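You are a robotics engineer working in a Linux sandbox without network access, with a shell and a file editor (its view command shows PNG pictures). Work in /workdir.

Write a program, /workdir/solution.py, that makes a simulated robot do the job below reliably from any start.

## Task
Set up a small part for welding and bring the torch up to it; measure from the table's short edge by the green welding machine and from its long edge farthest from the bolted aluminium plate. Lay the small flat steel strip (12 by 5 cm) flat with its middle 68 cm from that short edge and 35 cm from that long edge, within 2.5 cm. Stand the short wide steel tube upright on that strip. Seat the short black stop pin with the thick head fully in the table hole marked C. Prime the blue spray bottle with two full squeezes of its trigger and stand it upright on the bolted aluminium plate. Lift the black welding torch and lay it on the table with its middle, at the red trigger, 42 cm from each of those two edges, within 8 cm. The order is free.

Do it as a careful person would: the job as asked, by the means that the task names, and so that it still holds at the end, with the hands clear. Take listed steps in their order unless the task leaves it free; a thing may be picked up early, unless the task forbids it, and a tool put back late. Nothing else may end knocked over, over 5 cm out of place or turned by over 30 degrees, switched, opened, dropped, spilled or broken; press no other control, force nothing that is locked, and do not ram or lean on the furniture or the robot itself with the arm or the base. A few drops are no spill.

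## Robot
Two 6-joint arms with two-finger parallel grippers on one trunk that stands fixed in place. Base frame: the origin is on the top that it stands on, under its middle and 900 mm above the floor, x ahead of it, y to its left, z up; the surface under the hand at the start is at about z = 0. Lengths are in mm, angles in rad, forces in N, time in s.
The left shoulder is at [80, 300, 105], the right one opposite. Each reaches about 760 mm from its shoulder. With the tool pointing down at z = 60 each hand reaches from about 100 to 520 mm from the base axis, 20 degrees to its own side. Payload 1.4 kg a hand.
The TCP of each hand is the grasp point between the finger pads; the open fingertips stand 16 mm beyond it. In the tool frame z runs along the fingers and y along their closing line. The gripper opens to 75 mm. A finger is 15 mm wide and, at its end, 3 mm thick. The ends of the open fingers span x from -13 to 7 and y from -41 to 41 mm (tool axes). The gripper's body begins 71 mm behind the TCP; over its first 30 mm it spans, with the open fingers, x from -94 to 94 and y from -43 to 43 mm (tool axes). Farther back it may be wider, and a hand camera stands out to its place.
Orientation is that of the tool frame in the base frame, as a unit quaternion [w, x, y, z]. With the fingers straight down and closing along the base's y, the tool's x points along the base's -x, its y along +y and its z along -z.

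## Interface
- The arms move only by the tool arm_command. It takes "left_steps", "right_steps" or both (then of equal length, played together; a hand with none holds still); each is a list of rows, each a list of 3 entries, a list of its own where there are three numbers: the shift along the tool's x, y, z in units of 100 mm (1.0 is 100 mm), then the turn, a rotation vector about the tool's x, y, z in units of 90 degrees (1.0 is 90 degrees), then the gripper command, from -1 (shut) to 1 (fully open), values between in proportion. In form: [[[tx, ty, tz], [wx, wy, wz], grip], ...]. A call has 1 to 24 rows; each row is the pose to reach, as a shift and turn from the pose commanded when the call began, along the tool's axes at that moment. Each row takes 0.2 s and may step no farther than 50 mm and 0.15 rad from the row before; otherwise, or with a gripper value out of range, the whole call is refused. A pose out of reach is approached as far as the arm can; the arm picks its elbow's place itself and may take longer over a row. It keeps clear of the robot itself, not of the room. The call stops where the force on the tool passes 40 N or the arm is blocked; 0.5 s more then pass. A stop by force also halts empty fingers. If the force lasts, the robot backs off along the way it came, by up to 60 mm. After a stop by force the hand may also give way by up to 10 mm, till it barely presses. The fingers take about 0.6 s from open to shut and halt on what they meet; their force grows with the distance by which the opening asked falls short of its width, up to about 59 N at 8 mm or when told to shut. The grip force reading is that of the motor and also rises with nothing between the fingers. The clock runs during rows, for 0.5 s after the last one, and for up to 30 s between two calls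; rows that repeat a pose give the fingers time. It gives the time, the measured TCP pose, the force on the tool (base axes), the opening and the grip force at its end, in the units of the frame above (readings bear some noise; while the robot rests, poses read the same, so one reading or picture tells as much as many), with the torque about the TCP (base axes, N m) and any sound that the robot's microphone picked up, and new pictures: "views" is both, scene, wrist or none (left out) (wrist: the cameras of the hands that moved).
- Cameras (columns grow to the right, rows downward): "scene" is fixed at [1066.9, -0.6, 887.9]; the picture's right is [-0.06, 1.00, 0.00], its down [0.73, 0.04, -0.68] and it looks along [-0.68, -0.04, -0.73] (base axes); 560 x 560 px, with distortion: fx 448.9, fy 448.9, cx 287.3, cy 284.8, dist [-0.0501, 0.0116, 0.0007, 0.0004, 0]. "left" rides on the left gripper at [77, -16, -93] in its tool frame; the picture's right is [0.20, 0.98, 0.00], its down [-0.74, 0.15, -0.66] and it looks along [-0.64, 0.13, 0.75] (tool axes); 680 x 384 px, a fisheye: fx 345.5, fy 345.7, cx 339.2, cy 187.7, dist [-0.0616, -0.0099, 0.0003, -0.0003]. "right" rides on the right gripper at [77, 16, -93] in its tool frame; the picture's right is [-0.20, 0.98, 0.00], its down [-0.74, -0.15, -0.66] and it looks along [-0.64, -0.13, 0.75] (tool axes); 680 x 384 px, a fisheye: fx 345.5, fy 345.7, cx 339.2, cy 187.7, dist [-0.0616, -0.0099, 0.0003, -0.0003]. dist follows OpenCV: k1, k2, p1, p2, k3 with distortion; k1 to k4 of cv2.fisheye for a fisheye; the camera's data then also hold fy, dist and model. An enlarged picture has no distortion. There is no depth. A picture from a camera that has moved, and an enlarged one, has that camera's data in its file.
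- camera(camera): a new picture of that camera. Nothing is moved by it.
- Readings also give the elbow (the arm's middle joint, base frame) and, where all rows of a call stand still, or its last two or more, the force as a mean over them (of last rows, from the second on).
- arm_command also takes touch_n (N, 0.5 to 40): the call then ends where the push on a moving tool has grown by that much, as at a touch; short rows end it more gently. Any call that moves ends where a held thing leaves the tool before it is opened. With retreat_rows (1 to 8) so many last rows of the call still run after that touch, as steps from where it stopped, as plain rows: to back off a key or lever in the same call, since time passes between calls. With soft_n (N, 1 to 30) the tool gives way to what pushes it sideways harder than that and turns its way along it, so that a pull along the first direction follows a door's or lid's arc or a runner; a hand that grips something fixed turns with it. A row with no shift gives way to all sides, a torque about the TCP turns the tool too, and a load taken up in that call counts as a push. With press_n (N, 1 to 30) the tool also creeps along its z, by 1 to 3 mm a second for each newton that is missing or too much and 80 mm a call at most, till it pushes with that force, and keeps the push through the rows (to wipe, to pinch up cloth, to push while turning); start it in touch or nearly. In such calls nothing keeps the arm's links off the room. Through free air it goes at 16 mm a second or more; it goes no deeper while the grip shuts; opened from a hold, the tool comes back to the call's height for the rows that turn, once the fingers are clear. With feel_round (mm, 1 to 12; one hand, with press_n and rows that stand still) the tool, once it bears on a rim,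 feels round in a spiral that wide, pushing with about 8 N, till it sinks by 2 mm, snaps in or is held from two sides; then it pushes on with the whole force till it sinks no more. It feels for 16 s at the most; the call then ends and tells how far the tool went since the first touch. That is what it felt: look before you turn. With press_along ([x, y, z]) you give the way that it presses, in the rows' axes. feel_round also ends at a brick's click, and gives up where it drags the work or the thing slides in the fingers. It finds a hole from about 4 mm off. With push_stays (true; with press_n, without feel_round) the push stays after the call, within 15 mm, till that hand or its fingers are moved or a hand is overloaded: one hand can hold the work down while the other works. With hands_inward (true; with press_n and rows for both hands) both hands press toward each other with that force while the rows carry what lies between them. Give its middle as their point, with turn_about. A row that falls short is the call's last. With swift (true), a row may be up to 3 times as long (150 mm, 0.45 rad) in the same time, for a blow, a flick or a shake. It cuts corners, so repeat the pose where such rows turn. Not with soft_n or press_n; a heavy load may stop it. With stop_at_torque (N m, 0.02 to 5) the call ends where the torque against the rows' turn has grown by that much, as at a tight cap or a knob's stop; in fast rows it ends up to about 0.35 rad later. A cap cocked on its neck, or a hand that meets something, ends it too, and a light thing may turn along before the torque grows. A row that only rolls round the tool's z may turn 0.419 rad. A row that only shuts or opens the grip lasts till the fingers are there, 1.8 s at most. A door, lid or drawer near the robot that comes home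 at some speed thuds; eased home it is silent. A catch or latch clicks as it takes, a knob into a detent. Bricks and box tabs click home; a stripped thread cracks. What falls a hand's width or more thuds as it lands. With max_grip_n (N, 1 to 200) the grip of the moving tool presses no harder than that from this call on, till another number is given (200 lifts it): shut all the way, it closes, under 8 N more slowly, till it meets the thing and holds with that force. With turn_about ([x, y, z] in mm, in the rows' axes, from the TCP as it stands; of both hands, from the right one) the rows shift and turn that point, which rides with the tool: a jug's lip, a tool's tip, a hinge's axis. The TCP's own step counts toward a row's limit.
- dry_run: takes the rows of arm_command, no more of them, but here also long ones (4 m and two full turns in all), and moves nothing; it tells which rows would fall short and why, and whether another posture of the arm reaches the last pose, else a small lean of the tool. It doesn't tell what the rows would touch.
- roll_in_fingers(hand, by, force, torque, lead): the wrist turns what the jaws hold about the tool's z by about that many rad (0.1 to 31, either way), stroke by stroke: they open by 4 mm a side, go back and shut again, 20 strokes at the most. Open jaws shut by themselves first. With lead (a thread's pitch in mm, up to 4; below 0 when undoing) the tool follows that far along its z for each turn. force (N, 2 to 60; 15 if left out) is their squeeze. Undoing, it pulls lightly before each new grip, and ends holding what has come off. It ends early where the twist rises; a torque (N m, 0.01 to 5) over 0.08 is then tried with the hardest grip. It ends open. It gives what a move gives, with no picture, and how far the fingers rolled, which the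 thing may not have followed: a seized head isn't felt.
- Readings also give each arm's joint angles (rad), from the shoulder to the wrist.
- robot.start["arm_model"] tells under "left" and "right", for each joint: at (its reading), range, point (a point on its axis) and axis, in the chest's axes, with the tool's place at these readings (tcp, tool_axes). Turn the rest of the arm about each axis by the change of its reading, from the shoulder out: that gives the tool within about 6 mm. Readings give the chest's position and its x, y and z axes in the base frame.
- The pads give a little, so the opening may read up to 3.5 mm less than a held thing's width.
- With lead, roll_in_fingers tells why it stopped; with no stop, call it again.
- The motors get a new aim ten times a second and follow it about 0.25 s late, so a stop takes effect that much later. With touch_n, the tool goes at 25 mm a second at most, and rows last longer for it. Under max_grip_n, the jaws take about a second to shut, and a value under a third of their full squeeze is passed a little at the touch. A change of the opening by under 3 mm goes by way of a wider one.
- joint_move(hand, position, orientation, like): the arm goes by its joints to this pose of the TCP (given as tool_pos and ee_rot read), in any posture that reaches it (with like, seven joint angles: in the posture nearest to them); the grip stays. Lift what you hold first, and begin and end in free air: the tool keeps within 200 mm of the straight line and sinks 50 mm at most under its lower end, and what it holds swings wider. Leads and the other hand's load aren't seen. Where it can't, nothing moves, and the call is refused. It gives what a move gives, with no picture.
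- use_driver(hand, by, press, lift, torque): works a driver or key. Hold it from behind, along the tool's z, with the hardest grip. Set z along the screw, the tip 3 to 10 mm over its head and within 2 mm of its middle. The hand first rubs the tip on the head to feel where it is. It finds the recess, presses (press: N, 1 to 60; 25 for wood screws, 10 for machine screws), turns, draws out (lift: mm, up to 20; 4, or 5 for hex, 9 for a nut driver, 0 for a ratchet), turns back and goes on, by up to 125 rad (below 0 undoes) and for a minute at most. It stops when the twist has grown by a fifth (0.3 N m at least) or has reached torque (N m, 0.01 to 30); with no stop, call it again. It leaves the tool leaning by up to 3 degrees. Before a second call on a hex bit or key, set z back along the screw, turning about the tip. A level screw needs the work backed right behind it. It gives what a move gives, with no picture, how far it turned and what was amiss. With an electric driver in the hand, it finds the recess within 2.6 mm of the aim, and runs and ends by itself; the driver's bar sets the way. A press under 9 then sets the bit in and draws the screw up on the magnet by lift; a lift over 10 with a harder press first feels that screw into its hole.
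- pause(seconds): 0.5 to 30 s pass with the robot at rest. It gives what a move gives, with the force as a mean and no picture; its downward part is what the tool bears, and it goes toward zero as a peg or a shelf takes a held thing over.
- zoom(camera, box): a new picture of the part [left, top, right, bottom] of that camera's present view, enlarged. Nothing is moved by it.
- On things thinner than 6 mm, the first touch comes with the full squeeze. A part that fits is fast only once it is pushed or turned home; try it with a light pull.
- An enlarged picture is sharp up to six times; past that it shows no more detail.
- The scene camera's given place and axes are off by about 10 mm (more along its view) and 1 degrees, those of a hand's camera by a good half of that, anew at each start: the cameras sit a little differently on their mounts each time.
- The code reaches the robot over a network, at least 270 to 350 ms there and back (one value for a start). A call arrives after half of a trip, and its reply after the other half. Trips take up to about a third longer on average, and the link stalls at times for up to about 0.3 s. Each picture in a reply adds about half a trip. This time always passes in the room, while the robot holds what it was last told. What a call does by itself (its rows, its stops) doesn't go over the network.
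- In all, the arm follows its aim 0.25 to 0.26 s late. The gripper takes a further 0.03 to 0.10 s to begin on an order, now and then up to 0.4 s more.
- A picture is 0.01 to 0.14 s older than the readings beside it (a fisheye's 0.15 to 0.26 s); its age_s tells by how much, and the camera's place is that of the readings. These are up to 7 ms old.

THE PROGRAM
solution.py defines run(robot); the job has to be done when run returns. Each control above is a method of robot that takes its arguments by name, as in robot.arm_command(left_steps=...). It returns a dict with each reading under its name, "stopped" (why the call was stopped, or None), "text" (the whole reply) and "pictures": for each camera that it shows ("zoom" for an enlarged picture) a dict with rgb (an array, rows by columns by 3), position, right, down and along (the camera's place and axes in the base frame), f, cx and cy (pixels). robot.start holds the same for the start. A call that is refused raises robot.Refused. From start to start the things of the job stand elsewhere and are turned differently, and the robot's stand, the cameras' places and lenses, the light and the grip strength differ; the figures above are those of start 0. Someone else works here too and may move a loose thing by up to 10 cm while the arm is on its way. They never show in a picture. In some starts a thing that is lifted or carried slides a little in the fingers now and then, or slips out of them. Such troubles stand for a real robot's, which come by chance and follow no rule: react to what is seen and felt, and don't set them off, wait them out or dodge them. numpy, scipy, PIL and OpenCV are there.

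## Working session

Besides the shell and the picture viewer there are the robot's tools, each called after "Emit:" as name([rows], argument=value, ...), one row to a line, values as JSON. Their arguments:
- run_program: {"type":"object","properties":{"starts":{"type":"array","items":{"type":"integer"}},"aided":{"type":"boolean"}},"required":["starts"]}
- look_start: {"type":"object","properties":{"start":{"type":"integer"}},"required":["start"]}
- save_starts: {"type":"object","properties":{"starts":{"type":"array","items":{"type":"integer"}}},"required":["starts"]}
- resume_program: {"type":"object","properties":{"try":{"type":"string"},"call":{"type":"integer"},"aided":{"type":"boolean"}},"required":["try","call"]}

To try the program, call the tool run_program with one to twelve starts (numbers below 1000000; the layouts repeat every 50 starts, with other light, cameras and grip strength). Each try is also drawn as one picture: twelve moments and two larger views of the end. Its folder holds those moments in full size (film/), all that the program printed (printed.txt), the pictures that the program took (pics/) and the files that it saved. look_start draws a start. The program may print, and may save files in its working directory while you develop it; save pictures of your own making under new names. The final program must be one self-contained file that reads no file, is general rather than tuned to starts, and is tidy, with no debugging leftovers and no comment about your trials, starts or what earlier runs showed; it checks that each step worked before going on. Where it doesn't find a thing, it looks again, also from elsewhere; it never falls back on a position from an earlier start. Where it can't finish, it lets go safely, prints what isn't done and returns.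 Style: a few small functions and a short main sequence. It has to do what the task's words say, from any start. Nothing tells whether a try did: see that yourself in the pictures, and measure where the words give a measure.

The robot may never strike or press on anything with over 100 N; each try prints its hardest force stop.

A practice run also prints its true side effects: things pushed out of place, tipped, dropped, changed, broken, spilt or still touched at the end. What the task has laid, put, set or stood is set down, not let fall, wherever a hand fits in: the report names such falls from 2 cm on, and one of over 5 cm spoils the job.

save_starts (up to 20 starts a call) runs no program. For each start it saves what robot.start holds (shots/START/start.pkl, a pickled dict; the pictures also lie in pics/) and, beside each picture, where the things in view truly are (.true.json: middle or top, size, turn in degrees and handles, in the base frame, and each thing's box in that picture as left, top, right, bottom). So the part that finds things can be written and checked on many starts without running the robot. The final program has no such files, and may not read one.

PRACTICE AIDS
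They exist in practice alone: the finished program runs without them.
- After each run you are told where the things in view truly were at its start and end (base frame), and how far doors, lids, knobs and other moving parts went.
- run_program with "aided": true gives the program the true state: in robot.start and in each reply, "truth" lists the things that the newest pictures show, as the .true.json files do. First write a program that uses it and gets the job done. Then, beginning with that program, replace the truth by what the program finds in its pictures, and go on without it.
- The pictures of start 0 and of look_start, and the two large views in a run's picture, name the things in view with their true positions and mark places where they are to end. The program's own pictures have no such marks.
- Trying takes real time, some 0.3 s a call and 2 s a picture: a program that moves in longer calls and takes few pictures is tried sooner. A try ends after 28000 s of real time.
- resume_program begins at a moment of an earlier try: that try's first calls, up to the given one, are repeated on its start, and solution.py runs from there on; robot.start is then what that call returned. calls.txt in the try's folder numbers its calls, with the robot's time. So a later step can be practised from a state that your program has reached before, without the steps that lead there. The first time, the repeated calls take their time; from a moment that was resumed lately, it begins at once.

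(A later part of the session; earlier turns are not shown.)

Emit:
run_program(starts=[30,31,32,33,34,35,36,37,38,39])

```text
start 30: the program ran to its end; ended at 793 s after 324 calls; force stops 0; side effects: none; picture: runs/037_start30/film.png
truly, at the start (base frame, mm): welding torch middle [404.0, 138.0, 17.0], turned 118.0 degrees; welding table top [300.0, 40.0, 0.0], turned -90.0 degrees; short stop pin middle [230.0, 50.0, 32.0], turned -90.0 degrees; fixture hole marked C top [332.0, -137.0, -22.0], turned -90.0 degrees; steel coupon middle [319.0, -109.0, 3.0], turned 0.0 degrees; tube offcut middle [198.0, -213.0, 15.0], turned 2.0 degrees; anti-spatter spray middle [442.0, -209.0, 112.0], turned -45.0 degrees; anti-spatter spray trigger middle [420.0, -187.0, 180.0], turned to -0.0 degrees (shut 0.0, open 20.0); aluminium adapter plate top [596.0, 24.0, 13.0], turned -90.0 degrees; pendant power switch middle [262.0, -264.0, 64.0], turned to 12.0 degrees (shut -12.0, open 12.0); emergency stop button middle [262.0, -379.0, 79.0], slid to 0.0 (shut 0.0, open 5.0); voltage trim knob middle [222.0, -264.0, 71.0], turned to -0.0 degrees (shut -90.0, open 90.0); control pendant middle [231.0, -325.0, 33.0], turned -88.0 degrees; jog direction switch middle [227.0, -380.0, 64.0], turned to -12.0 degrees (shut -12.0, open 12.0); clear button middle [183.0, -309.0, 63.0], slid to -0.0 (shut 0.0, open 2.0); arc enable button middle [182.0, -274.0, 61.0], slid to -0.0 (shut 0.0, open 2.0)
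truly, at the end (base frame, mm): welding torch middle [321.0, 234.0, 17.0], turned 96.0 degrees; welding table top [300.0, 40.0, 0.0], turned -90.0 degrees; short stop pin middle [332.0, -138.0, 10.0], turned -89.0 degrees; fixture hole marked C top [332.0, -137.0, -22.0], turned -90.0 degrees; steel coupon middle [250.0, -31.0, 3.0], turned 15.0 degrees; tube offcut middle [250.0, -30.0, 21.0], turned 2.0 degrees; anti-spatter spray middle [566.0, 16.0, 125.0], turned -118.0 degrees; anti-spatter spray trigger middle [580.0, 43.0, 193.0], turned to -0.0 degrees (shut 0.0, open 20.0); aluminium adapter plate top [596.0, 24.0, 13.0], turned -90.0 degrees; pendant power switch middle [262.0, -264.0, 64.0], turned to 12.0 degrees (shut -12.0, open 12.0); emergency stop button middle [262.0, -379.0, 79.0], slid to 0.0 (shut 0.0, open 5.0); voltage trim knob middle [222.0, -264.0, 71.0], turned to -0.0 degrees (shut -90.0, open 90.0); jog direction switch middle [227.0, -380.0, 64.0], turned to -12.0 degrees (shut -12.0, open 12.0); clear button middle [183.0, -309.0, 63.0], slid to -0.0 (shut 0.0, open 2.0); gas test button middle [185.0, -344.0, 61.0], slid to -0.0 (shut 0.0, open 2.0); arc enable button middle [182.0, -274.0, 61.0], slid to -0.0 (shut 0.0, open 2.0)
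truly, parts that move: anti-spatter spray trigger turns from 0 (shut) to 20 (open) degrees: -0 at the start, -0 to 20 on the way, -0 at the end; pendant power switch turns from -12 (shut) to 12 (open) degrees: 12 at the start, 12 to 12 on the way, 12 at the end; emergency stop button slides from 0 (shut) to 5 (open) mm: 0 at the start, 0 to 0 on the way, 0 at the end; voltage trim knob turns from -90 (shut) to 90 (open) degrees: -0 at the start, -0 to -0 on the way, -0 at the end; jog direction switch turns from -12 (shut) to 12 (open) degrees: -12 at the start, -12 to -12 on the way, -12 at the end; clear button slides from 0 (shut) to 2 (open) mm: -0 at the start, -0 to -0 on the way, -0 at the end; arc enable button slides from 0 (shut) to 2 (open) mm: -0 at the start, -0 to -0 on the way, -0 at the end; gas test button slides from 0 (shut) to 2 (open) mm: -0 at the start, -0 to -0 on the way, -0 at the end
Looking again: something is in the way under the bottle
Done: stand the bottle on the plate
Done: prime the bottle
Done: lay the strip in its place
Done: stand the tube on the strip
Done: seat the pin in hole C
Done: lay the torch in its place

start 31: the program ran to its end; ended at 967 s after 384 calls; force stops 0; side effects: none; picture: runs/037_start31/film.png
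truly, at the start (base frame, mm): welding torch middle [404.0, 88.0, 17.0], turned 118.0 degrees; welding table top [300.0, -10.0, 0.0], turned -90.0 degrees; short stop pin middle [230.0, 0.0, 32.0], turned -90.0 degrees; fixture hole marked C top [332.0, -187.0, -22.0], turned -90.0 degrees; steel coupon middle [389.0, -183.0, 3.0], turned 0.0 degrees; tube offcut middle [180.0, -160.0, 15.0], turned -90.0 degrees; anti-spatter spray middle [424.0, -338.0, 112.0], turned -102.0 degrees; anti-spatter spray trigger middle [430.0, -308.0, 180.0], turned to -0.0 degrees (shut 0.0, open 20.0); aluminium adapter plate top [596.0, -26.0, 13.0], turned -90.0 degrees; pliers handle middle [420.0, 422.0, 125.0], turned to 0.1 degrees (shut 0.0, open 24.0); welding pliers middle [390.0, 430.0, 107.0], turned -13.0 degrees; pendant power switch middle [262.0, -314.0, 64.0], turned to 12.0 degrees (shut -12.0, open 12.0); steel tool stand middle [403.0, 441.0, 59.0], turned -58.0 degrees; voltage trim knob middle [222.0, -314.0, 71.0], turned to -0.0 degrees (shut -90.0, open 90.0); torch nozzle middle [337.0, -53.0, 17.0], turned 118.0 degrees; low bench clamp pad middle [509.0, -399.0, 88.0], turned to -0.0 degrees (shut -25.0, open 35.0)
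truly, at the end (base frame, mm): welding torch middle [323.0, 184.0, 17.0], turned 96.0 degrees; welding table top [300.0, -10.0, 0.0], turned -90.0 degrees; short stop pin middle [332.0, -188.0, 10.0], turned -90.0 degrees; fixture hole marked C top [332.0, -187.0, -22.0], turned -90.0 degrees; steel coupon middle [249.0, -79.0, 3.0], turned 15.0 degrees; tube offcut middle [248.0, -80.0, 21.0], turned -90.0 degrees; anti-spatter spray middle [589.0, -30.0, 125.0], turned -150.0 degrees; anti-spatter spray trigger middle [616.0, -15.0, 193.0], turned to -0.0 degrees (shut 0.0, open 20.0); aluminium adapter plate top [596.0, -26.0, 13.0], turned -90.0 degrees; voltage trim knob middle [222.0, -314.0, 71.0], turned to -0.0 degrees (shut -90.0, open 90.0); pendant power switch middle [262.0, -314.0, 64.0], turned to 12.0 degrees (shut -12.0, open 12.0); arc enable button middle [182.0, -324.0, 61.0], slid to -0.0 (shut 0.0, open 2.0); clear button middle [183.0, -359.0, 63.0], slid to -0.0 (shut 0.0, open 2.0); gas test button middle [185.0, -394.0, 61.0], slid to -0.0 (shut 0.0, open 2.0); control pendant middle [231.0, -375.0, 33.0], turned -88.0 degrees; emergency stop button middle [262.0, -429.0, 79.0], slid to 0.0 (shut 0.0, open 5.0)
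truly, parts that move: anti-spatter spray trigger turns from 0 (shut) to 20 (open) degrees: -0 at the start, -0 to 20 on the way, -0 at the end; pliers handle turns from 0 (shut) to 24 (open) degrees: 0.1 at the start, 0.1 to 0.1 on the way, 0.1 at the end; pendant power switch turns from -12 (shut) to 12 (open) degrees: 12 at the start, 12 to 12 on the way, 12 at the end; voltage trim knob turns from -90 (shut) to 90 (open) degrees: -0 at the start, -0 to -0 on the way, -0 at the end; low bench clamp pad turns from -25 (shut) to 35 (open) degrees: -0 at the start, -0 to -0 on the way, -0 at the end; emergency stop button slides from 0 (shut) to 5 (open) mm: 0 at the start, 0 to 0 on the way, 0 at the end; jog direction switch turns from -12 (shut) to 12 (open) degrees: -12 at the start, -12 to -12 on the way, -12 at the end; arc enable button slides from 0 (shut) to 2 (open) mm: -0 at the start, -0 to -0 on the way, -0 at the end
Looking again: row 6 steps farther than a row can; nothing moved
Looking again: row 7 steps farther than a row can; nothing moved
Looking again: row 7 steps farther than a row can; nothing moved
Looking again: row 1 steps farther than a row can; nothing moved
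Done: stand the bottle on the plate
Done: prime the bottle
Done: lay the strip in its place
Done: stand the tube on the strip
Done: seat the pin in hole C
Done: lay the torch in its place

start 32: the program ran to its end; ended at 569 s after 259 calls; force stops 0; side effects: none; picture: runs/037_start32/film.png
truly, at the start (base frame, mm): welding torch middle [404.0, 138.0, 17.0], turned 118.0 degrees; welding table top [300.0, 40.0, 0.0], turned -90.0 degrees; short stop pin middle [230.0, 50.0, 32.0], turned -90.0 degrees; fixture hole marked C top [332.0, -137.0, -22.0], turned -90.0 degrees; steel coupon middle [247.0, -151.0, 3.0], turned 0.0 degrees; tube offcut middle [165.0, -29.0, 15.0], turned -1.0 degrees; anti-spatter spray middle [430.0, -223.0, 112.0], turned 98.0 degrees; anti-spatter spray trigger middle [435.0, -254.0, 180.0], turned to -0.0 degrees (shut 0.0, open 20.0); aluminium adapter plate top [596.0, 24.0, 13.0], turned -90.0 degrees; pendant power switch middle [262.0, -264.0, 64.0], turned to 12.0 degrees (shut -12.0, open 12.0); emergency stop button middle [262.0, -379.0, 79.0], slid to 0.0 (shut 0.0, open 5.0); voltage trim knob middle [222.0, -264.0, 71.0], turned to -0.0 degrees (shut -90.0, open 90.0); control pendant middle [231.0, -325.0, 33.0], turned -88.0 degrees; jog direction switch middle [227.0, -380.0, 64.0], turned to -12.0 degrees (shut -12.0, open 12.0); clear button middle [183.0, -309.0, 63.0], slid to -0.0 (shut 0.0, open 2.0); arc enable button middle [182.0, -274.0, 61.0], slid to -0.0 (shut 0.0, open 2.0)
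truly, at the end (base frame, mm): welding torch middle [333.0, 235.0, 17.0], turned 102.0 degrees; welding table top [300.0, 40.0, 0.0], turned -90.0 degrees; short stop pin middle [332.0, -138.0, 10.0], turned -90.0 degrees; fixture hole marked C top [332.0, -137.0, -22.0], turned -90.0 degrees; steel coupon middle [251.0, -30.0, 3.0], turned 15.0 degrees; tube offcut middle [252.0, -31.0, 21.0], turned -7.0 degrees; anti-spatter spray middle [580.0, -5.0, 125.0], turned 100.0 degrees; anti-spatter spray trigger middle [585.0, -35.0, 193.0], turned to -0.0 degrees (shut 0.0, open 20.0); aluminium adapter plate top [596.0, 24.0, 13.0], turned -90.0 degrees; emergency stop button middle [262.0, -379.0, 79.0], slid to 0.0 (shut 0.0, open 5.0); voltage trim knob middle [222.0, -264.0, 71.0], turned to -0.0 degrees (shut -90.0, open 90.0); pendant power switch middle [262.0, -264.0, 64.0], turned to 12.0 degrees (shut -12.0, open 12.0); jog direction switch middle [227.0, -380.0, 64.0], turned to -12.0 degrees (shut -12.0, open 12.0); clear button middle [183.0, -309.0, 63.0], slid to -0.0 (shut 0.0, open 2.0); gas test button middle [185.0, -344.0, 61.0], slid to -0.0 (shut 0.0, open 2.0); arc enable button middle [182.0, -274.0, 61.0], slid to -0.0 (shut 0.0, open 2.0)
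truly, parts that move: anti-spatter spray trigger turns from 0 (shut) to 20 (open) degrees: -0 at the start, -0 to 20 on the way, -0 at the end; pendant power switch turns from -12 (shut) to 12 (open) degrees: 12 at the start, 12 to 12 on the way, 12 at the end; emergency stop button slides from 0 (shut) to 5 (open) mm: 0 at the start, 0 to 0 on the way, 0 at the end; voltage trim knob turns from -90 (shut) to 90 (open) degrees: -0 at the start, -0 to -0 on the way, -0 at the end; jog direction switch turns from -12 (shut) to 12 (open) degrees: -12 at the start, -12 to -12 on the way, -12 at the end; clear button slides from 0 (shut) to 2 (open) mm: -0 at the start, -0 to -0 on the way, -0 at the end; arc enable button slides from 0 (shut) to 2 (open) mm: -0 at the start, -0 to -0 on the way, -0 at the end; gas test button slides from 0 (shut) to 2 (open) mm: -0 at the start, -0 to -0 on the way, -0 at the end
Looking again: the torch is not where it was
Done: stand the bottle on the plate
Done: prime the bottle
Done: lay the strip in its place
Done: stand the tube on the strip
Done: seat the pin in hole C
Done: lay the torch in its place

start 33: the program ran to its end; ended at 659 s after 262 calls; force stops 0; side effects: none; picture: runs/037_start33/film.png
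truly, at the start (base frame, mm): welding torch middle [404.0, 38.0, 17.0], turned 118.0 degrees; welding table top [300.0, -60.0, 0.0], turned -90.0 degrees; short stop pin middle [230.0, -50.0, 32.0], turned -90.0 degrees; fixture hole marked C top [332.0, -237.0, -22.0], turned -90.0 degrees; steel coupon middle [283.0, -231.0, 3.0], turned 0.0 degrees; tube offcut middle [180.0, -210.0, 15.0], turned -90.0 degrees; anti-spatter spray middle [367.0, -344.0, 112.0], turned -74.0 degrees; anti-spatter spray trigger middle [358.0, -314.0, 180.0], turned to -0.0 degrees (shut 0.0, open 20.0); aluminium adapter plate top [596.0, -76.0, 13.0], turned -90.0 degrees; pliers handle middle [420.0, 372.0, 125.0], turned to 0.1 degrees (shut 0.0, open 24.0); welding pliers middle [390.0, 380.0, 107.0], turned -13.0 degrees; steel tool stand middle [403.0, 391.0, 59.0], turned -58.0 degrees; pendant power switch middle [262.0, -364.0, 64.0], turned to 12.0 degrees (shut -12.0, open 12.0); low bench clamp pad middle [509.0, -449.0, 88.0], turned to -0.0 degrees (shut -25.0, open 35.0); voltage trim knob middle [222.0, -364.0, 71.0], turned to -0.0 degrees (shut -90.0, open 90.0); emergency stop button middle [262.0, -479.0, 79.0], slid to 0.0 (shut 0.0, open 5.0)
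truly, at the end (base frame, mm): welding torch middle [322.0, 135.0, 17.0], turned 96.0 degrees; welding table top [300.0, -60.0, 0.0], turned -90.0 degrees; short stop pin middle [332.0, -238.0, 10.0], turned -89.0 degrees; fixture hole marked C top [332.0, -237.0, -22.0], turned -90.0 degrees; steel coupon middle [250.0, -130.0, 3.0], turned 15.0 degrees; tube offcut middle [250.0, -131.0, 21.0], turned -89.0 degrees; anti-spatter spray middle [561.0, -93.0, 125.0], turned 15.0 degrees; anti-spatter spray trigger middle [531.0, -101.0, 193.0], turned to -0.0 degrees (shut 0.0, open 20.0); aluminium adapter plate top [596.0, -76.0, 13.0], turned -90.0 degrees; voltage trim knob middle [222.0, -364.0, 71.0], turned to -0.0 degrees (shut -90.0, open 90.0); pendant power switch middle [262.0, -364.0, 64.0], turned to 12.0 degrees (shut -12.0, open 12.0); arc enable button middle [182.0, -374.0, 61.0], slid to -0.0 (shut 0.0, open 2.0); clear button middle [183.0, -409.0, 63.0], slid to -0.0 (shut 0.0, open 2.0); control pendant middle [231.0, -425.0, 33.0], turned -88.0 degrees; gas test button middle [185.0, -444.0, 61.0], slid to -0.0 (shut 0.0, open 2.0); emergency stop button middle [262.0, -479.0, 79.0], slid to 0.0 (shut 0.0, open 5.0)
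truly, parts that move: anti-spatter spray trigger turns from 0 (shut) to 20 (open) degrees: -0 at the start, -0 to 20 on the way, -0 at the end; pliers handle turns from 0 (shut) to 24 (open) degrees: 0.1 at the start, 0.1 to 0.1 on the way, 0.1 at the end; pendant power switch turns from -12 (shut) to 12 (open) degrees: 12 at the start, 12 to 12 on the way, 12 at the end; low bench clamp pad turns from -25 (shut) to 35 (open) degrees: -0 at the start, -0 to -0 on the way, -0 at the end; voltage trim knob turns from -90 (shut) to 90 (open) degrees: -0 at the start, -0 to -0 on the way, -0 at the end; emergency stop button slides from 0 (shut) to 5 (open) mm: 0 at the start, 0 to 0 on the way, 0 at the end; torch trigger turns from 0 (shut) to 9 (open) degrees: -0 at the start, -0 to -0 on the way, -0 at the end; jog direction switch turns from -12 (shut) to 12 (open) degrees: -12 at the start, -12 to -12 on the way, -12 at the end
Done: stand the bottle on the plate
Done: prime the bottle
Done: lay the strip in its place
Done: stand the tube on the strip
Done: seat the pin in hole C
Done: lay the torch in its place

start 34: the program ran to its end; ended at 668 s after 283 calls; force stops 0; side effects: none; picture: runs/037_start34/film.png
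truly, at the start (base frame, mm): welding torch middle [404.0, 38.0, 17.0], turned 118.0 degrees; welding table top [300.0, -60.0, 0.0], turned -90.0 degrees; short stop pin middle [230.0, -50.0, 32.0], turned -90.0 degrees; fixture hole marked C top [332.0, -237.0, -22.0], turned -90.0 degrees; steel coupon middle [285.0, -236.0, 3.0], turned 0.0 degrees; tube offcut middle [222.0, -199.0, 15.0], turned -91.0 degrees; anti-spatter spray middle [413.0, -227.0, 112.0], turned -97.0 degrees; anti-spatter spray trigger middle [417.0, -196.0, 180.0], turned to -0.0 degrees (shut 0.0, open 20.0); aluminium adapter plate top [596.0, -76.0, 13.0], turned -90.0 degrees; pliers handle middle [420.0, 372.0, 125.0], turned to 0.1 degrees (shut 0.0, open 24.0); welding pliers middle [390.0, 380.0, 107.0], turned -13.0 degrees; pendant power switch middle [262.0, -364.0, 64.0], turned to 12.0 degrees (shut -12.0, open 12.0); low bench clamp pad middle [509.0, -449.0, 88.0], turned to -0.0 degrees (shut -25.0, open 35.0); emergency stop button middle [262.0, -479.0, 79.0], slid to 0.0 (shut 0.0, open 5.0); steel tool stand middle [403.0, 391.0, 59.0], turned -58.0 degrees; voltage trim knob middle [222.0, -364.0, 71.0], turned to -0.0 degrees (shut -90.0, open 90.0)
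truly, at the end (base frame, mm): welding torch middle [322.0, 135.0, 17.0], turned 96.0 degrees; welding table top [300.0, -60.0, 0.0], turned -90.0 degrees; short stop pin middle [332.0, -238.0, 10.0], turned -90.0 degrees; fixture hole marked C top [332.0, -237.0, -22.0], turned -90.0 degrees; steel coupon middle [250.0, -130.0, 3.0], turned 60.0 degrees; tube offcut middle [249.0, -131.0, 21.0], turned -97.0 degrees; anti-spatter spray middle [580.0, -81.0, 125.0], turned -147.0 degrees; anti-spatter spray trigger middle [605.0, -65.0, 193.0], turned to -0.0 degrees (shut 0.0, open 20.0); aluminium adapter plate top [596.0, -76.0, 13.0], turned -90.0 degrees; voltage trim knob middle [222.0, -364.0, 71.0], turned to -0.0 degrees (shut -90.0, open 90.0); pendant power switch middle [262.0, -364.0, 64.0], turned to 12.0 degrees (shut -12.0, open 12.0); arc enable button middle [182.0, -374.0, 61.0], slid to -0.0 (shut 0.0, open 2.0); clear button middle [183.0, -409.0, 63.0], slid to -0.0 (shut 0.0, open 2.0); control pendant middle [231.0, -425.0, 33.0], turned -88.0 degrees; gas test button middle [185.0, -444.0, 61.0], slid to -0.0 (shut 0.0, open 2.0); welding pliers middle [390.0, 380.0, 107.0], turned -13.0 degrees
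truly, parts that move: anti-spatter spray trigger turns from 0 (shut) to 20 (open) degrees: -0 at the start, -0 to 20 on the way, -0 at the end; pliers handle turns from 0 (shut) to 24 (open) degrees: 0.1 at the start, 0.1 to 0.1 on the way, 0.1 at the end; pendant power switch turns from -12 (shut) to 12 (open) degrees: 12 at the start, 12 to 12 on the way, 12 at the end; low bench clamp pad turns from -25 (shut) to 35 (open) degrees: -0 at the start, -0 to -0 on the way, -0 at the end; emergency stop button slides from 0 (shut) to 5 (open) mm: 0 at the start, 0 to 0 on the way, 0 at the end; voltage trim knob turns from -90 (shut) to 90 (open) degrees: -0 at the start, -0 to -0 on the way, -0 at the end; jog direction switch turns from -12 (shut) to 12 (open) degrees: -12 at the start, -12 to -12 on the way, -12 at the end; arc enable button slides from 0 (shut) to 2 (open) mm: -0 at the start, -0 to -0 on the way, -0 at the end
Done: stand the bottle on the plate
Done: prime the bottle
Done: lay the strip in its place
Done: stand the tube on the strip
Done: seat the pin in hole C
Done: lay the torch in its place

start 35: the program ran to its end; ended at 599 s after 256 calls; force stops 0; side effects: none; picture: runs/037_start35/film.png
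truly, at the start (base frame, mm): welding torch middle [404.0, 138.0, 17.0], turned 118.0 degrees; welding table top [300.0, 40.0, 0.0], turned -90.0 degrees; short stop pin middle [230.0, 50.0, 32.0], turned -90.0 degrees; fixture hole marked C top [332.0, -137.0, -22.0], turned -90.0 degrees; steel coupon middle [315.0, -111.0, 3.0], turned 0.0 degrees; tube offcut middle [180.0, -110.0, 15.0], turned -90.0 degrees; anti-spatter spray middle [422.0, -306.0, 112.0], turned 121.0 degrees; anti-spatter spray trigger middle [438.0, -332.0, 180.0], turned to -0.0 degrees (shut 0.0, open 20.0); aluminium adapter plate top [596.0, 24.0, 13.0], turned -90.0 degrees; emergency stop button middle [262.0, -379.0, 79.0], slid to 0.0 (shut 0.0, open 5.0); low bench clamp pad middle [509.0, -349.0, 88.0], turned to -0.0 degrees (shut -25.0, open 35.0); pliers handle middle [420.0, 472.0, 125.0], turned to 0.1 degrees (shut 0.0, open 24.0); low bench clamp arm middle [552.0, -430.0, 86.0], turned to 0.1 degrees (shut 0.0, open 28.0); welding pliers middle [390.0, 480.0, 107.0], turned -13.0 degrees; torch trigger middle [414.0, 141.0, 17.0], turned to -0.0 degrees (shut 0.0, open 9.0); pendant power switch middle [262.0, -264.0, 64.0], turned to 12.0 degrees (shut -12.0, open 12.0)
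truly, at the end (base frame, mm): welding torch middle [323.0, 235.0, 17.0], turned 96.0 degrees; welding table top [300.0, 40.0, 0.0], turned -90.0 degrees; short stop pin middle [332.0, -138.0, 10.0], turned -90.0 degrees; fixture hole marked C top [332.0, -137.0, -22.0], turned -90.0 degrees; steel coupon middle [250.0, -30.0, 3.0], turned 15.0 degrees; tube offcut middle [251.0, -31.0, 21.0], turned -90.0 degrees; anti-spatter spray middle [583.0, 15.0, 125.0], turned -148.0 degrees; anti-spatter spray trigger middle [609.0, 31.0, 193.0], turned to -0.0 degrees (shut 0.0, open 20.0); aluminium adapter plate top [596.0, 24.0, 13.0], turned -90.0 degrees; emergency stop button middle [262.0, -379.0, 79.0], slid to 0.0 (shut 0.0, open 5.0); clear button middle [183.0, -309.0, 63.0], slid to -0.0 (shut 0.0, open 2.0); jog direction switch middle [227.0, -380.0, 64.0], turned to -12.0 degrees (shut -12.0, open 12.0); gas test button middle [185.0, -344.0, 61.0], slid to -0.0 (shut 0.0, open 2.0); voltage trim knob middle [222.0, -264.0, 71.0], turned to -0.0 degrees (shut -90.0, open 90.0); wire jog button middle [186.0, -379.0, 61.0], slid to -0.0 (shut 0.0, open 2.0); pendant power switch middle [262.0, -264.0, 64.0], turned to 12.0 degrees (shut -12.0, open 12.0)
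truly, parts that move: anti-spatter spray trigger turns from 0 (shut) to 20 (open) degrees: -0 at the start, -0 to 20 on the way, -0 at the end; emergency stop button slides from 0 (shut) to 5 (open) mm: 0 at the start, 0 to 0 on the way, 0 at the end; low bench clamp pad turns from -25 (shut) to 35 (open) degrees: -0 at the start, -0 to -0 on the way, -0 at the end; pliers handle turns from 0 (shut) to 24 (open) degrees: 0.1 at the start, 0.1 to 0.1 on the way, 0.1 at the end; low bench clamp arm turns from 0 (shut) to 28 (open) degrees: 0.1 at the start, 0.1 to 0.1 on the way, 0.1 at the end; torch trigger turns from 0 (shut) to 9 (open) degrees: -0 at the start, -0 to -0 on the way, -0 at the end; pendant power switch turns from -12 (shut) to 12 (open) degrees: 12 at the start, 12 to 12 on the way, 12 at the end; voltage trim knob turns from -90 (shut) to 90 (open) degrees: -0 at the start, -0 to -0 on the way, -0 at the end
Done: stand the bottle on the plate
Done: prime the bottle
Done: lay the strip in its place
Done: stand the tube on the strip
Done: seat the pin in hole C
Done: lay the torch in its place

start 36: the program ran to its end; ended at 584 s after 249 calls; force stops 0; side effects: none; picture: runs/037_start36/film.png
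truly, at the start (base frame, mm): welding torch middle [404.0, 38.0, 17.0], turned 118.0 degrees; welding table top [300.0, -60.0, 0.0], turned -90.0 degrees; short stop pin middle [230.0, -50.0, 32.0], turned -90.0 degrees; fixture hole marked C top [332.0, -237.0, -22.0], turned -90.0 degrees; steel coupon middle [250.0, -211.0, 3.0], turned 0.0 degrees; tube offcut middle [180.0, -210.0, 15.0], turned -90.0 degrees; anti-spatter spray middle [442.0, -375.0, 112.0], turned 80.0 degrees; anti-spatter spray trigger middle [437.0, -405.0, 180.0], turned to -0.0 degrees (shut 0.0, open 20.0); aluminium adapter plate top [596.0, -76.0, 13.0], turned -90.0 degrees; pliers handle middle [420.0, 372.0, 125.0], turned to 0.1 degrees (shut 0.0, open 24.0); welding pliers middle [390.0, 380.0, 107.0], turned -13.0 degrees; torch nozzle middle [337.0, -103.0, 17.0], turned 118.0 degrees; steel tool stand middle [403.0, 391.0, 59.0], turned -58.0 degrees; pendant power switch middle [262.0, -364.0, 64.0], turned to 12.0 degrees (shut -12.0, open 12.0); torch trigger middle [414.0, 41.0, 17.0], turned to -0.0 degrees (shut 0.0, open 9.0); voltage trim knob middle [222.0, -364.0, 71.0], turned to -0.0 degrees (shut -90.0, open 90.0)
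truly, at the end (base frame, mm): welding torch middle [319.0, 133.0, 17.0], turned 94.0 degrees; welding table top [300.0, -60.0, 0.0], turned -90.0 degrees; short stop pin middle [332.0, -237.0, 10.0], turned -89.0 degrees; fixture hole marked C top [332.0, -237.0, -22.0], turned -90.0 degrees; steel coupon middle [250.0, -130.0, 3.0], turned 15.0 degrees; tube offcut middle [249.0, -131.0, 21.0], turned -90.0 degrees; anti-spatter spray middle [581.0, -88.0, 125.0], turned -163.0 degrees; anti-spatter spray trigger middle [610.0, -79.0, 193.0], turned to -0.0 degrees (shut 0.0, open 20.0); aluminium adapter plate top [596.0, -76.0, 13.0], turned -90.0 degrees; voltage trim knob middle [222.0, -364.0, 71.0], turned to -0.0 degrees (shut -90.0, open 90.0); pendant power switch middle [262.0, -364.0, 64.0], turned to 12.0 degrees (shut -12.0, open 12.0); arc enable button middle [182.0, -374.0, 61.0], slid to -0.0 (shut 0.0, open 2.0); clear button middle [183.0, -409.0, 63.0], slid to -0.0 (shut 0.0, open 2.0); control pendant middle [231.0, -425.0, 33.0], turned -88.0 degrees; gas test button middle [185.0, -444.0, 61.0], slid to -0.0 (shut 0.0, open 2.0); welding pliers middle [390.0, 380.0, 107.0], turned -13.0 degrees
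truly, parts that move: anti-spatter spray trigger turns from 0 (shut) to 20 (open) degrees: -0 at the start, -0 to 20 on the way, -0 at the end; pliers handle turns from 0 (shut) to 24 (open) degrees: 0.1 at the start, 0.1 to 0.1 on the way, 0.1 at the end; pendant power switch turns from -12 (shut) to 12 (open) degrees: 12 at the start, 12 to 12 on the way, 12 at the end; torch trigger turns from 0 (shut) to 9 (open) degrees: -0 at the start, -0 to -0 on the way, -0 at the end; voltage trim knob turns from -90 (shut) to 90 (open) degrees: -0 at the start, -0 to -0 on the way, -0 at the end; emergency stop button slides from 0 (shut) to 5 (open) mm: 0 at the start, 0 to 0 on the way, 0 at the end; arc enable button slides from 0 (shut) to 2 (open) mm: -0 at the start, -0 to -0 on the way, -0 at the end; clear button slides from 0 (shut) to 2 (open) mm: -0 at the start, -0 to -0 on the way, -0 at the end
Done: stand the bottle on the plate
Done: prime the bottle
Done: lay the strip in its place
Done: stand the tube on the strip
Done: seat the pin in hole C
Done: lay the torch in its place

start 37: the program ran to its end; ended at 553 s after 242 calls; force stops 0; side effects: none; picture: runs/037_start37/film.png
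truly, at the start (base frame, mm): welding torch middle [404.0, 88.0, 17.0], turned 118.0 degrees; welding table top [300.0, -10.0, 0.0], turned -90.0 degrees; short stop pin middle [230.0, 0.0, 32.0], turned -90.0 degrees; fixture hole marked C top [332.0, -187.0, -22.0], turned -90.0 degrees; steel coupon middle [248.0, -174.0, 3.0], turned 0.0 degrees; tube offcut middle [176.0, -205.0, 15.0], turned -87.0 degrees; anti-spatter spray middle [398.0, -249.0, 112.0], turned -75.0 degrees; anti-spatter spray trigger middle [390.0, -219.0, 180.0], turned to -0.0 degrees (shut 0.0, open 20.0); aluminium adapter plate top [596.0, -26.0, 13.0], turned -90.0 degrees; pliers handle middle [420.0, 422.0, 125.0], turned to 0.1 degrees (shut 0.0, open 24.0); emergency stop button middle [262.0, -429.0, 79.0], slid to 0.0 (shut 0.0, open 5.0); welding pliers middle [390.0, 430.0, 107.0], turned -13.0 degrees; low bench clamp pad middle [509.0, -399.0, 88.0], turned to -0.0 degrees (shut -25.0, open 35.0); pendant power switch middle [262.0, -314.0, 64.0], turned to 12.0 degrees (shut -12.0, open 12.0); jog direction switch middle [227.0, -430.0, 64.0], turned to -12.0 degrees (shut -12.0, open 12.0); steel tool stand middle [403.0, 441.0, 59.0], turned -58.0 degrees
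truly, at the end (base frame, mm): welding torch middle [322.0, 184.0, 17.0], turned 96.0 degrees; welding table top [300.0, -10.0, 0.0], turned -90.0 degrees; short stop pin middle [332.0, -188.0, 10.0], turned -89.0 degrees; fixture hole marked C top [332.0, -187.0, -22.0], turned -90.0 degrees; steel coupon middle [249.0, -80.0, 3.0], turned 15.0 degrees; tube offcut middle [249.0, -80.0, 21.0], turned -88.0 degrees; anti-spatter spray middle [575.0, -31.0, 125.0], turned -74.0 degrees; anti-spatter spray trigger middle [566.0, -1.0, 193.0], turned to -0.0 degrees (shut 0.0, open 20.0); aluminium adapter plate top [596.0, -26.0, 13.0], turned -90.0 degrees; voltage trim knob middle [222.0, -314.0, 71.0], turned to -0.0 degrees (shut -90.0, open 90.0); pendant power switch middle [262.0, -314.0, 64.0], turned to 12.0 degrees (shut -12.0, open 12.0); arc enable button middle [182.0, -324.0, 61.0], slid to -0.0 (shut 0.0, open 2.0); clear button middle [183.0, -359.0, 63.0], slid to -0.0 (shut 0.0, open 2.0); gas test button middle [185.0, -394.0, 61.0], slid to -0.0 (shut 0.0, open 2.0); control pendant middle [231.0, -375.0, 33.0], turned -88.0 degrees; emergency stop button middle [262.0, -429.0, 79.0], slid to 0.0 (shut 0.0, open 5.0)
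truly, parts that move: anti-spatter spray trigger turns from 0 (shut) to 20 (open) degrees: -0 at the start, -0 to 20 on the way, -0 at the end; pliers handle turns from 0 (shut) to 24 (open) degrees: 0.1 at the start, 0.1 to 0.1 on the way, 0.1 at the end; emergency stop button slides from 0 (shut) to 5 (open) mm: 0 at the start, 0 to 0 on the way, 0 at the end; low bench clamp pad turns from -25 (shut) to 35 (open) degrees: -0 at the start, -0 to -0 on the way, -0 at the end; pendant power switch turns from -12 (shut) to 12 (open) degrees: 12 at the start, 12 to 12 on the way, 12 at the end; jog direction switch turns from -12 (shut) to 12 (open) degrees: -12 at the start, -12 to -12 on the way, -12 at the end; voltage trim knob turns from -90 (shut) to 90 (open) degrees: -0 at the start, -0 to -0 on the way, -0 at the end; arc enable button slides from 0 (shut) to 2 (open) mm: -0 at the start, -0 to -0 on the way, -0 at the end
Done: stand the bottle on the plate
Done: prime the bottle
Done: lay the strip in its place
Done: stand the tube on the strip
Done: seat the pin in hole C
Done: lay the torch in its place

start 38: the program ran to its end; ended at 1647 s after 669 calls; force stops 0; side effects: none; picture: runs/037_start38/film.png
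truly, at the start (base frame, mm): welding torch middle [404.0, 138.0, 17.0], turned 118.0 degrees; welding table top [300.0, 40.0, 0.0], turned -90.0 degrees; short stop pin middle [230.0, 50.0, 32.0], turned -90.0 degrees; fixture hole marked C top [332.0, -137.0, -22.0], turned -90.0 degrees; steel coupon middle [350.0, -146.0, 3.0], turned 0.0 degrees; tube offcut middle [202.0, -70.0, 15.0], turned 0.0 degrees; anti-spatter spray middle [431.0, -225.0, 112.0], turned -100.0 degrees; anti-spatter spray trigger middle [437.0, -194.0, 180.0], turned to -0.0 degrees (shut 0.0, open 20.0); aluminium adapter plate top [596.0, 24.0, 13.0], turned -90.0 degrees; pendant power switch middle [262.0, -264.0, 64.0], turned to 12.0 degrees (shut -12.0, open 12.0); emergency stop button middle [262.0, -379.0, 79.0], slid to 0.0 (shut 0.0, open 5.0); voltage trim knob middle [222.0, -264.0, 71.0], turned to -0.0 degrees (shut -90.0, open 90.0); control pendant middle [231.0, -325.0, 33.0], turned -88.0 degrees; jog direction switch middle [227.0, -380.0, 64.0], turned to -12.0 degrees (shut -12.0, open 12.0); clear button middle [183.0, -309.0, 63.0], slid to -0.0 (shut 0.0, open 2.0); arc enable button middle [182.0, -274.0, 61.0], slid to -0.0 (shut 0.0, open 2.0)
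truly, at the end (base frame, mm): welding torch middle [323.0, 234.0, 17.0], turned 96.0 degrees; welding table top [300.0, 40.0, 0.0], turned -90.0 degrees; short stop pin middle [332.0, -138.0, 10.0], turned -91.0 degrees; fixture hole marked C top [332.0, -137.0, -22.0], turned -90.0 degrees; steel coupon middle [250.0, -30.0, 3.0], turned 15.0 degrees; tube offcut middle [250.0, -32.0, 21.0], turned -2.0 degrees; anti-spatter spray middle [586.0, 20.0, 125.0], turned -147.0 degrees; anti-spatter spray trigger middle [612.0, 37.0, 193.0], turned to -0.0 degrees (shut 0.0, open 20.0); aluminium adapter plate top [596.0, 24.0, 13.0], turned -90.0 degrees; voltage trim knob middle [222.0, -264.0, 71.0], turned to -0.0 degrees (shut -90.0, open 90.0); clear button middle [183.0, -309.0, 63.0], slid to -0.0 (shut 0.0, open 2.0); gas test button middle [185.0, -344.0, 61.0], slid to -0.0 (shut 0.0, open 2.0); emergency stop button middle [262.0, -379.0, 79.0], slid to 0.0 (shut 0.0, open 5.0); arc enable button middle [182.0, -274.0, 61.0], slid to -0.0 (shut 0.0, open 2.0); pendant power switch middle [262.0, -264.0, 64.0], turned to 12.0 degrees (shut -12.0, open 12.0); jog direction switch middle [227.0, -380.0, 64.0], turned to -12.0 degrees (shut -12.0, open 12.0)
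truly, parts that move: anti-spatter spray trigger turns from 0 (shut) to 20 (open) degrees: -0 at the start, -0 to 20 on the way, -0 at the end; pendant power switch turns from -12 (shut) to 12 (open) degrees: 12 at the start, 12 to 12 on the way, 12 at the end; emergency stop button slides from 0 (shut) to 5 (open) mm: 0 at the start, 0 to 0 on the way, 0 at the end; voltage trim knob turns from -90 (shut) to 90 (open) degrees: -0 at the start, -0 to -0 on the way, -0 at the end; jog direction switch turns from -12 (shut) to 12 (open) degrees: -12 at the start, -12 to -12 on the way, -12 at the end; clear button slides from 0 (shut) to 2 (open) mm: -0 at the start, -0 to -0 on the way, -0 at the end; arc enable button slides from 0 (shut) to 2 (open) mm: -0 at the start, -0 to -0 on the way, -0 at the end; gas test button slides from 0 (shut) to 2 (open) mm: -0 at the start, -0 to -0 on the way, -0 at the end
Looking again: something is in the way under the bottle
Looking again: something is in the way under the bottle
Looking again: something is in the way under the bottle
Looking again: something is in the way under the bottle
Looking again: something is in the way under the bottle
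Looking again: something is in the way under the bottle
Done: stand the bottle on the plate
Done: prime the bottle
Done: lay the strip in its place
Done: stand the tube on the strip
Done: seat the pin in hole C
Done: lay the torch in its place

start 39: the program ran to its end; ended at 611 s after 267 calls; force stops 0; side effects: none; picture: runs/037_start39/film.png
truly, at the start (base frame, mm): welding torch middle [404.0, 88.0, 17.0], turned 118.0 degrees; welding table top [300.0, -10.0, 0.0], turned -90.0 degrees; short stop pin middle [230.0, 0.0, 32.0], turned -90.0 degrees; fixture hole marked C top [332.0, -187.0, -22.0], turned -90.0 degrees; steel coupon middle [335.0, -168.0, 3.0], turned 0.0 degrees; tube offcut middle [192.0, -26.0, 15.0], turned -91.0 degrees; anti-spatter spray middle [420.0, -166.0, 112.0], turned 88.0 degrees; anti-spatter spray trigger middle [418.0, -197.0, 180.0], turned to -0.0 degrees (shut 0.0, open 20.0); aluminium adapter plate top [596.0, -26.0, 13.0], turned -90.0 degrees; pliers handle middle [420.0, 422.0, 125.0], turned to 0.1 degrees (shut 0.0, open 24.0); welding pliers middle [390.0, 430.0, 107.0], turned -13.0 degrees; pendant power switch middle [262.0, -314.0, 64.0], turned to 12.0 degrees (shut -12.0, open 12.0); low bench clamp pad middle [509.0, -399.0, 88.0], turned to -0.0 degrees (shut -25.0, open 35.0); steel tool stand middle [403.0, 441.0, 59.0], turned -58.0 degrees; voltage trim knob middle [222.0, -314.0, 71.0], turned to -0.0 degrees (shut -90.0, open 90.0); emergency stop button middle [262.0, -429.0, 79.0], slid to 0.0 (shut 0.0, open 5.0)
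truly, at the end (base frame, mm): welding torch middle [319.0, 183.0, 17.0], turned 96.0 degrees; welding table top [300.0, -10.0, 0.0], turned -90.0 degrees; short stop pin middle [332.0, -188.0, 10.0], turned -90.0 degrees; fixture hole marked C top [332.0, -187.0, -22.0], turned -90.0 degrees; steel coupon middle [250.0, -80.0, 3.0], turned -75.0 degrees; tube offcut middle [254.0, -76.0, 21.0], turned -91.0 degrees; anti-spatter spray middle [592.0, -53.0, 125.0], turned 133.0 degrees; anti-spatter spray trigger middle [613.0, -75.0, 193.0], turned to -0.0 degrees (shut 0.0, open 20.0); aluminium adapter plate top [596.0, -26.0, 13.0], turned -90.0 degrees; voltage trim knob middle [222.0, -314.0, 71.0], turned to -0.0 degrees (shut -90.0, open 90.0); pendant power switch middle [262.0, -314.0, 64.0], turned to 12.0 degrees (shut -12.0, open 12.0); arc enable button middle [182.0, -324.0, 61.0], slid to -0.0 (shut 0.0, open 2.0); clear button middle [183.0, -359.0, 63.0], slid to -0.0 (shut 0.0, open 2.0); gas test button middle [185.0, -394.0, 61.0], slid to -0.0 (shut 0.0, open 2.0); emergency stop button middle [262.0, -429.0, 79.0], slid to 0.0 (shut 0.0, open 5.0); control pendant middle [231.0, -375.0, 33.0], turned -88.0 degrees
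truly, parts that move: anti-spatter spray trigger turns from 0 (shut) to 20 (open) degrees: -0 at the start, -0 to 20 on the way, -0 at the end; pliers handle turns from 0 (shut) to 24 (open) degrees: 0.1 at the start, 0.1 to 0.1 on the way, 0.1 at the end; pendant power switch turns from -12 (shut) to 12 (open) degrees: 12 at the start, 12 to 12 on the way, 12 at the end; low bench clamp pad turns from -25 (shut) to 35 (open) degrees: -0 at the start, -0 to -0 on the way, -0 at the end; voltage trim knob turns from -90 (shut) to 90 (open) degrees: -0 at the start, -0 to -0 on the way, -0 at the end; emergency stop button slides from 0 (shut) to 5 (open) mm: 0 at the start, 0 to 0 on the way, 0 at the end; jog direction switch turns from -12 (shut) to 12 (open) degrees: -12 at the start, -12 to -12 on the way, -12 at the end; arc enable button slides from 0 (shut) to 2 (open) mm: -0 at the start, -0 to -0 on the way, -0 at the end
Done: stand the bottle on the plate
Done: prime the bottle
Done: lay the strip in its place
Done: stand the tube on the strip
Done: seat the pin in hole C
Done: lay the torch in its place
```

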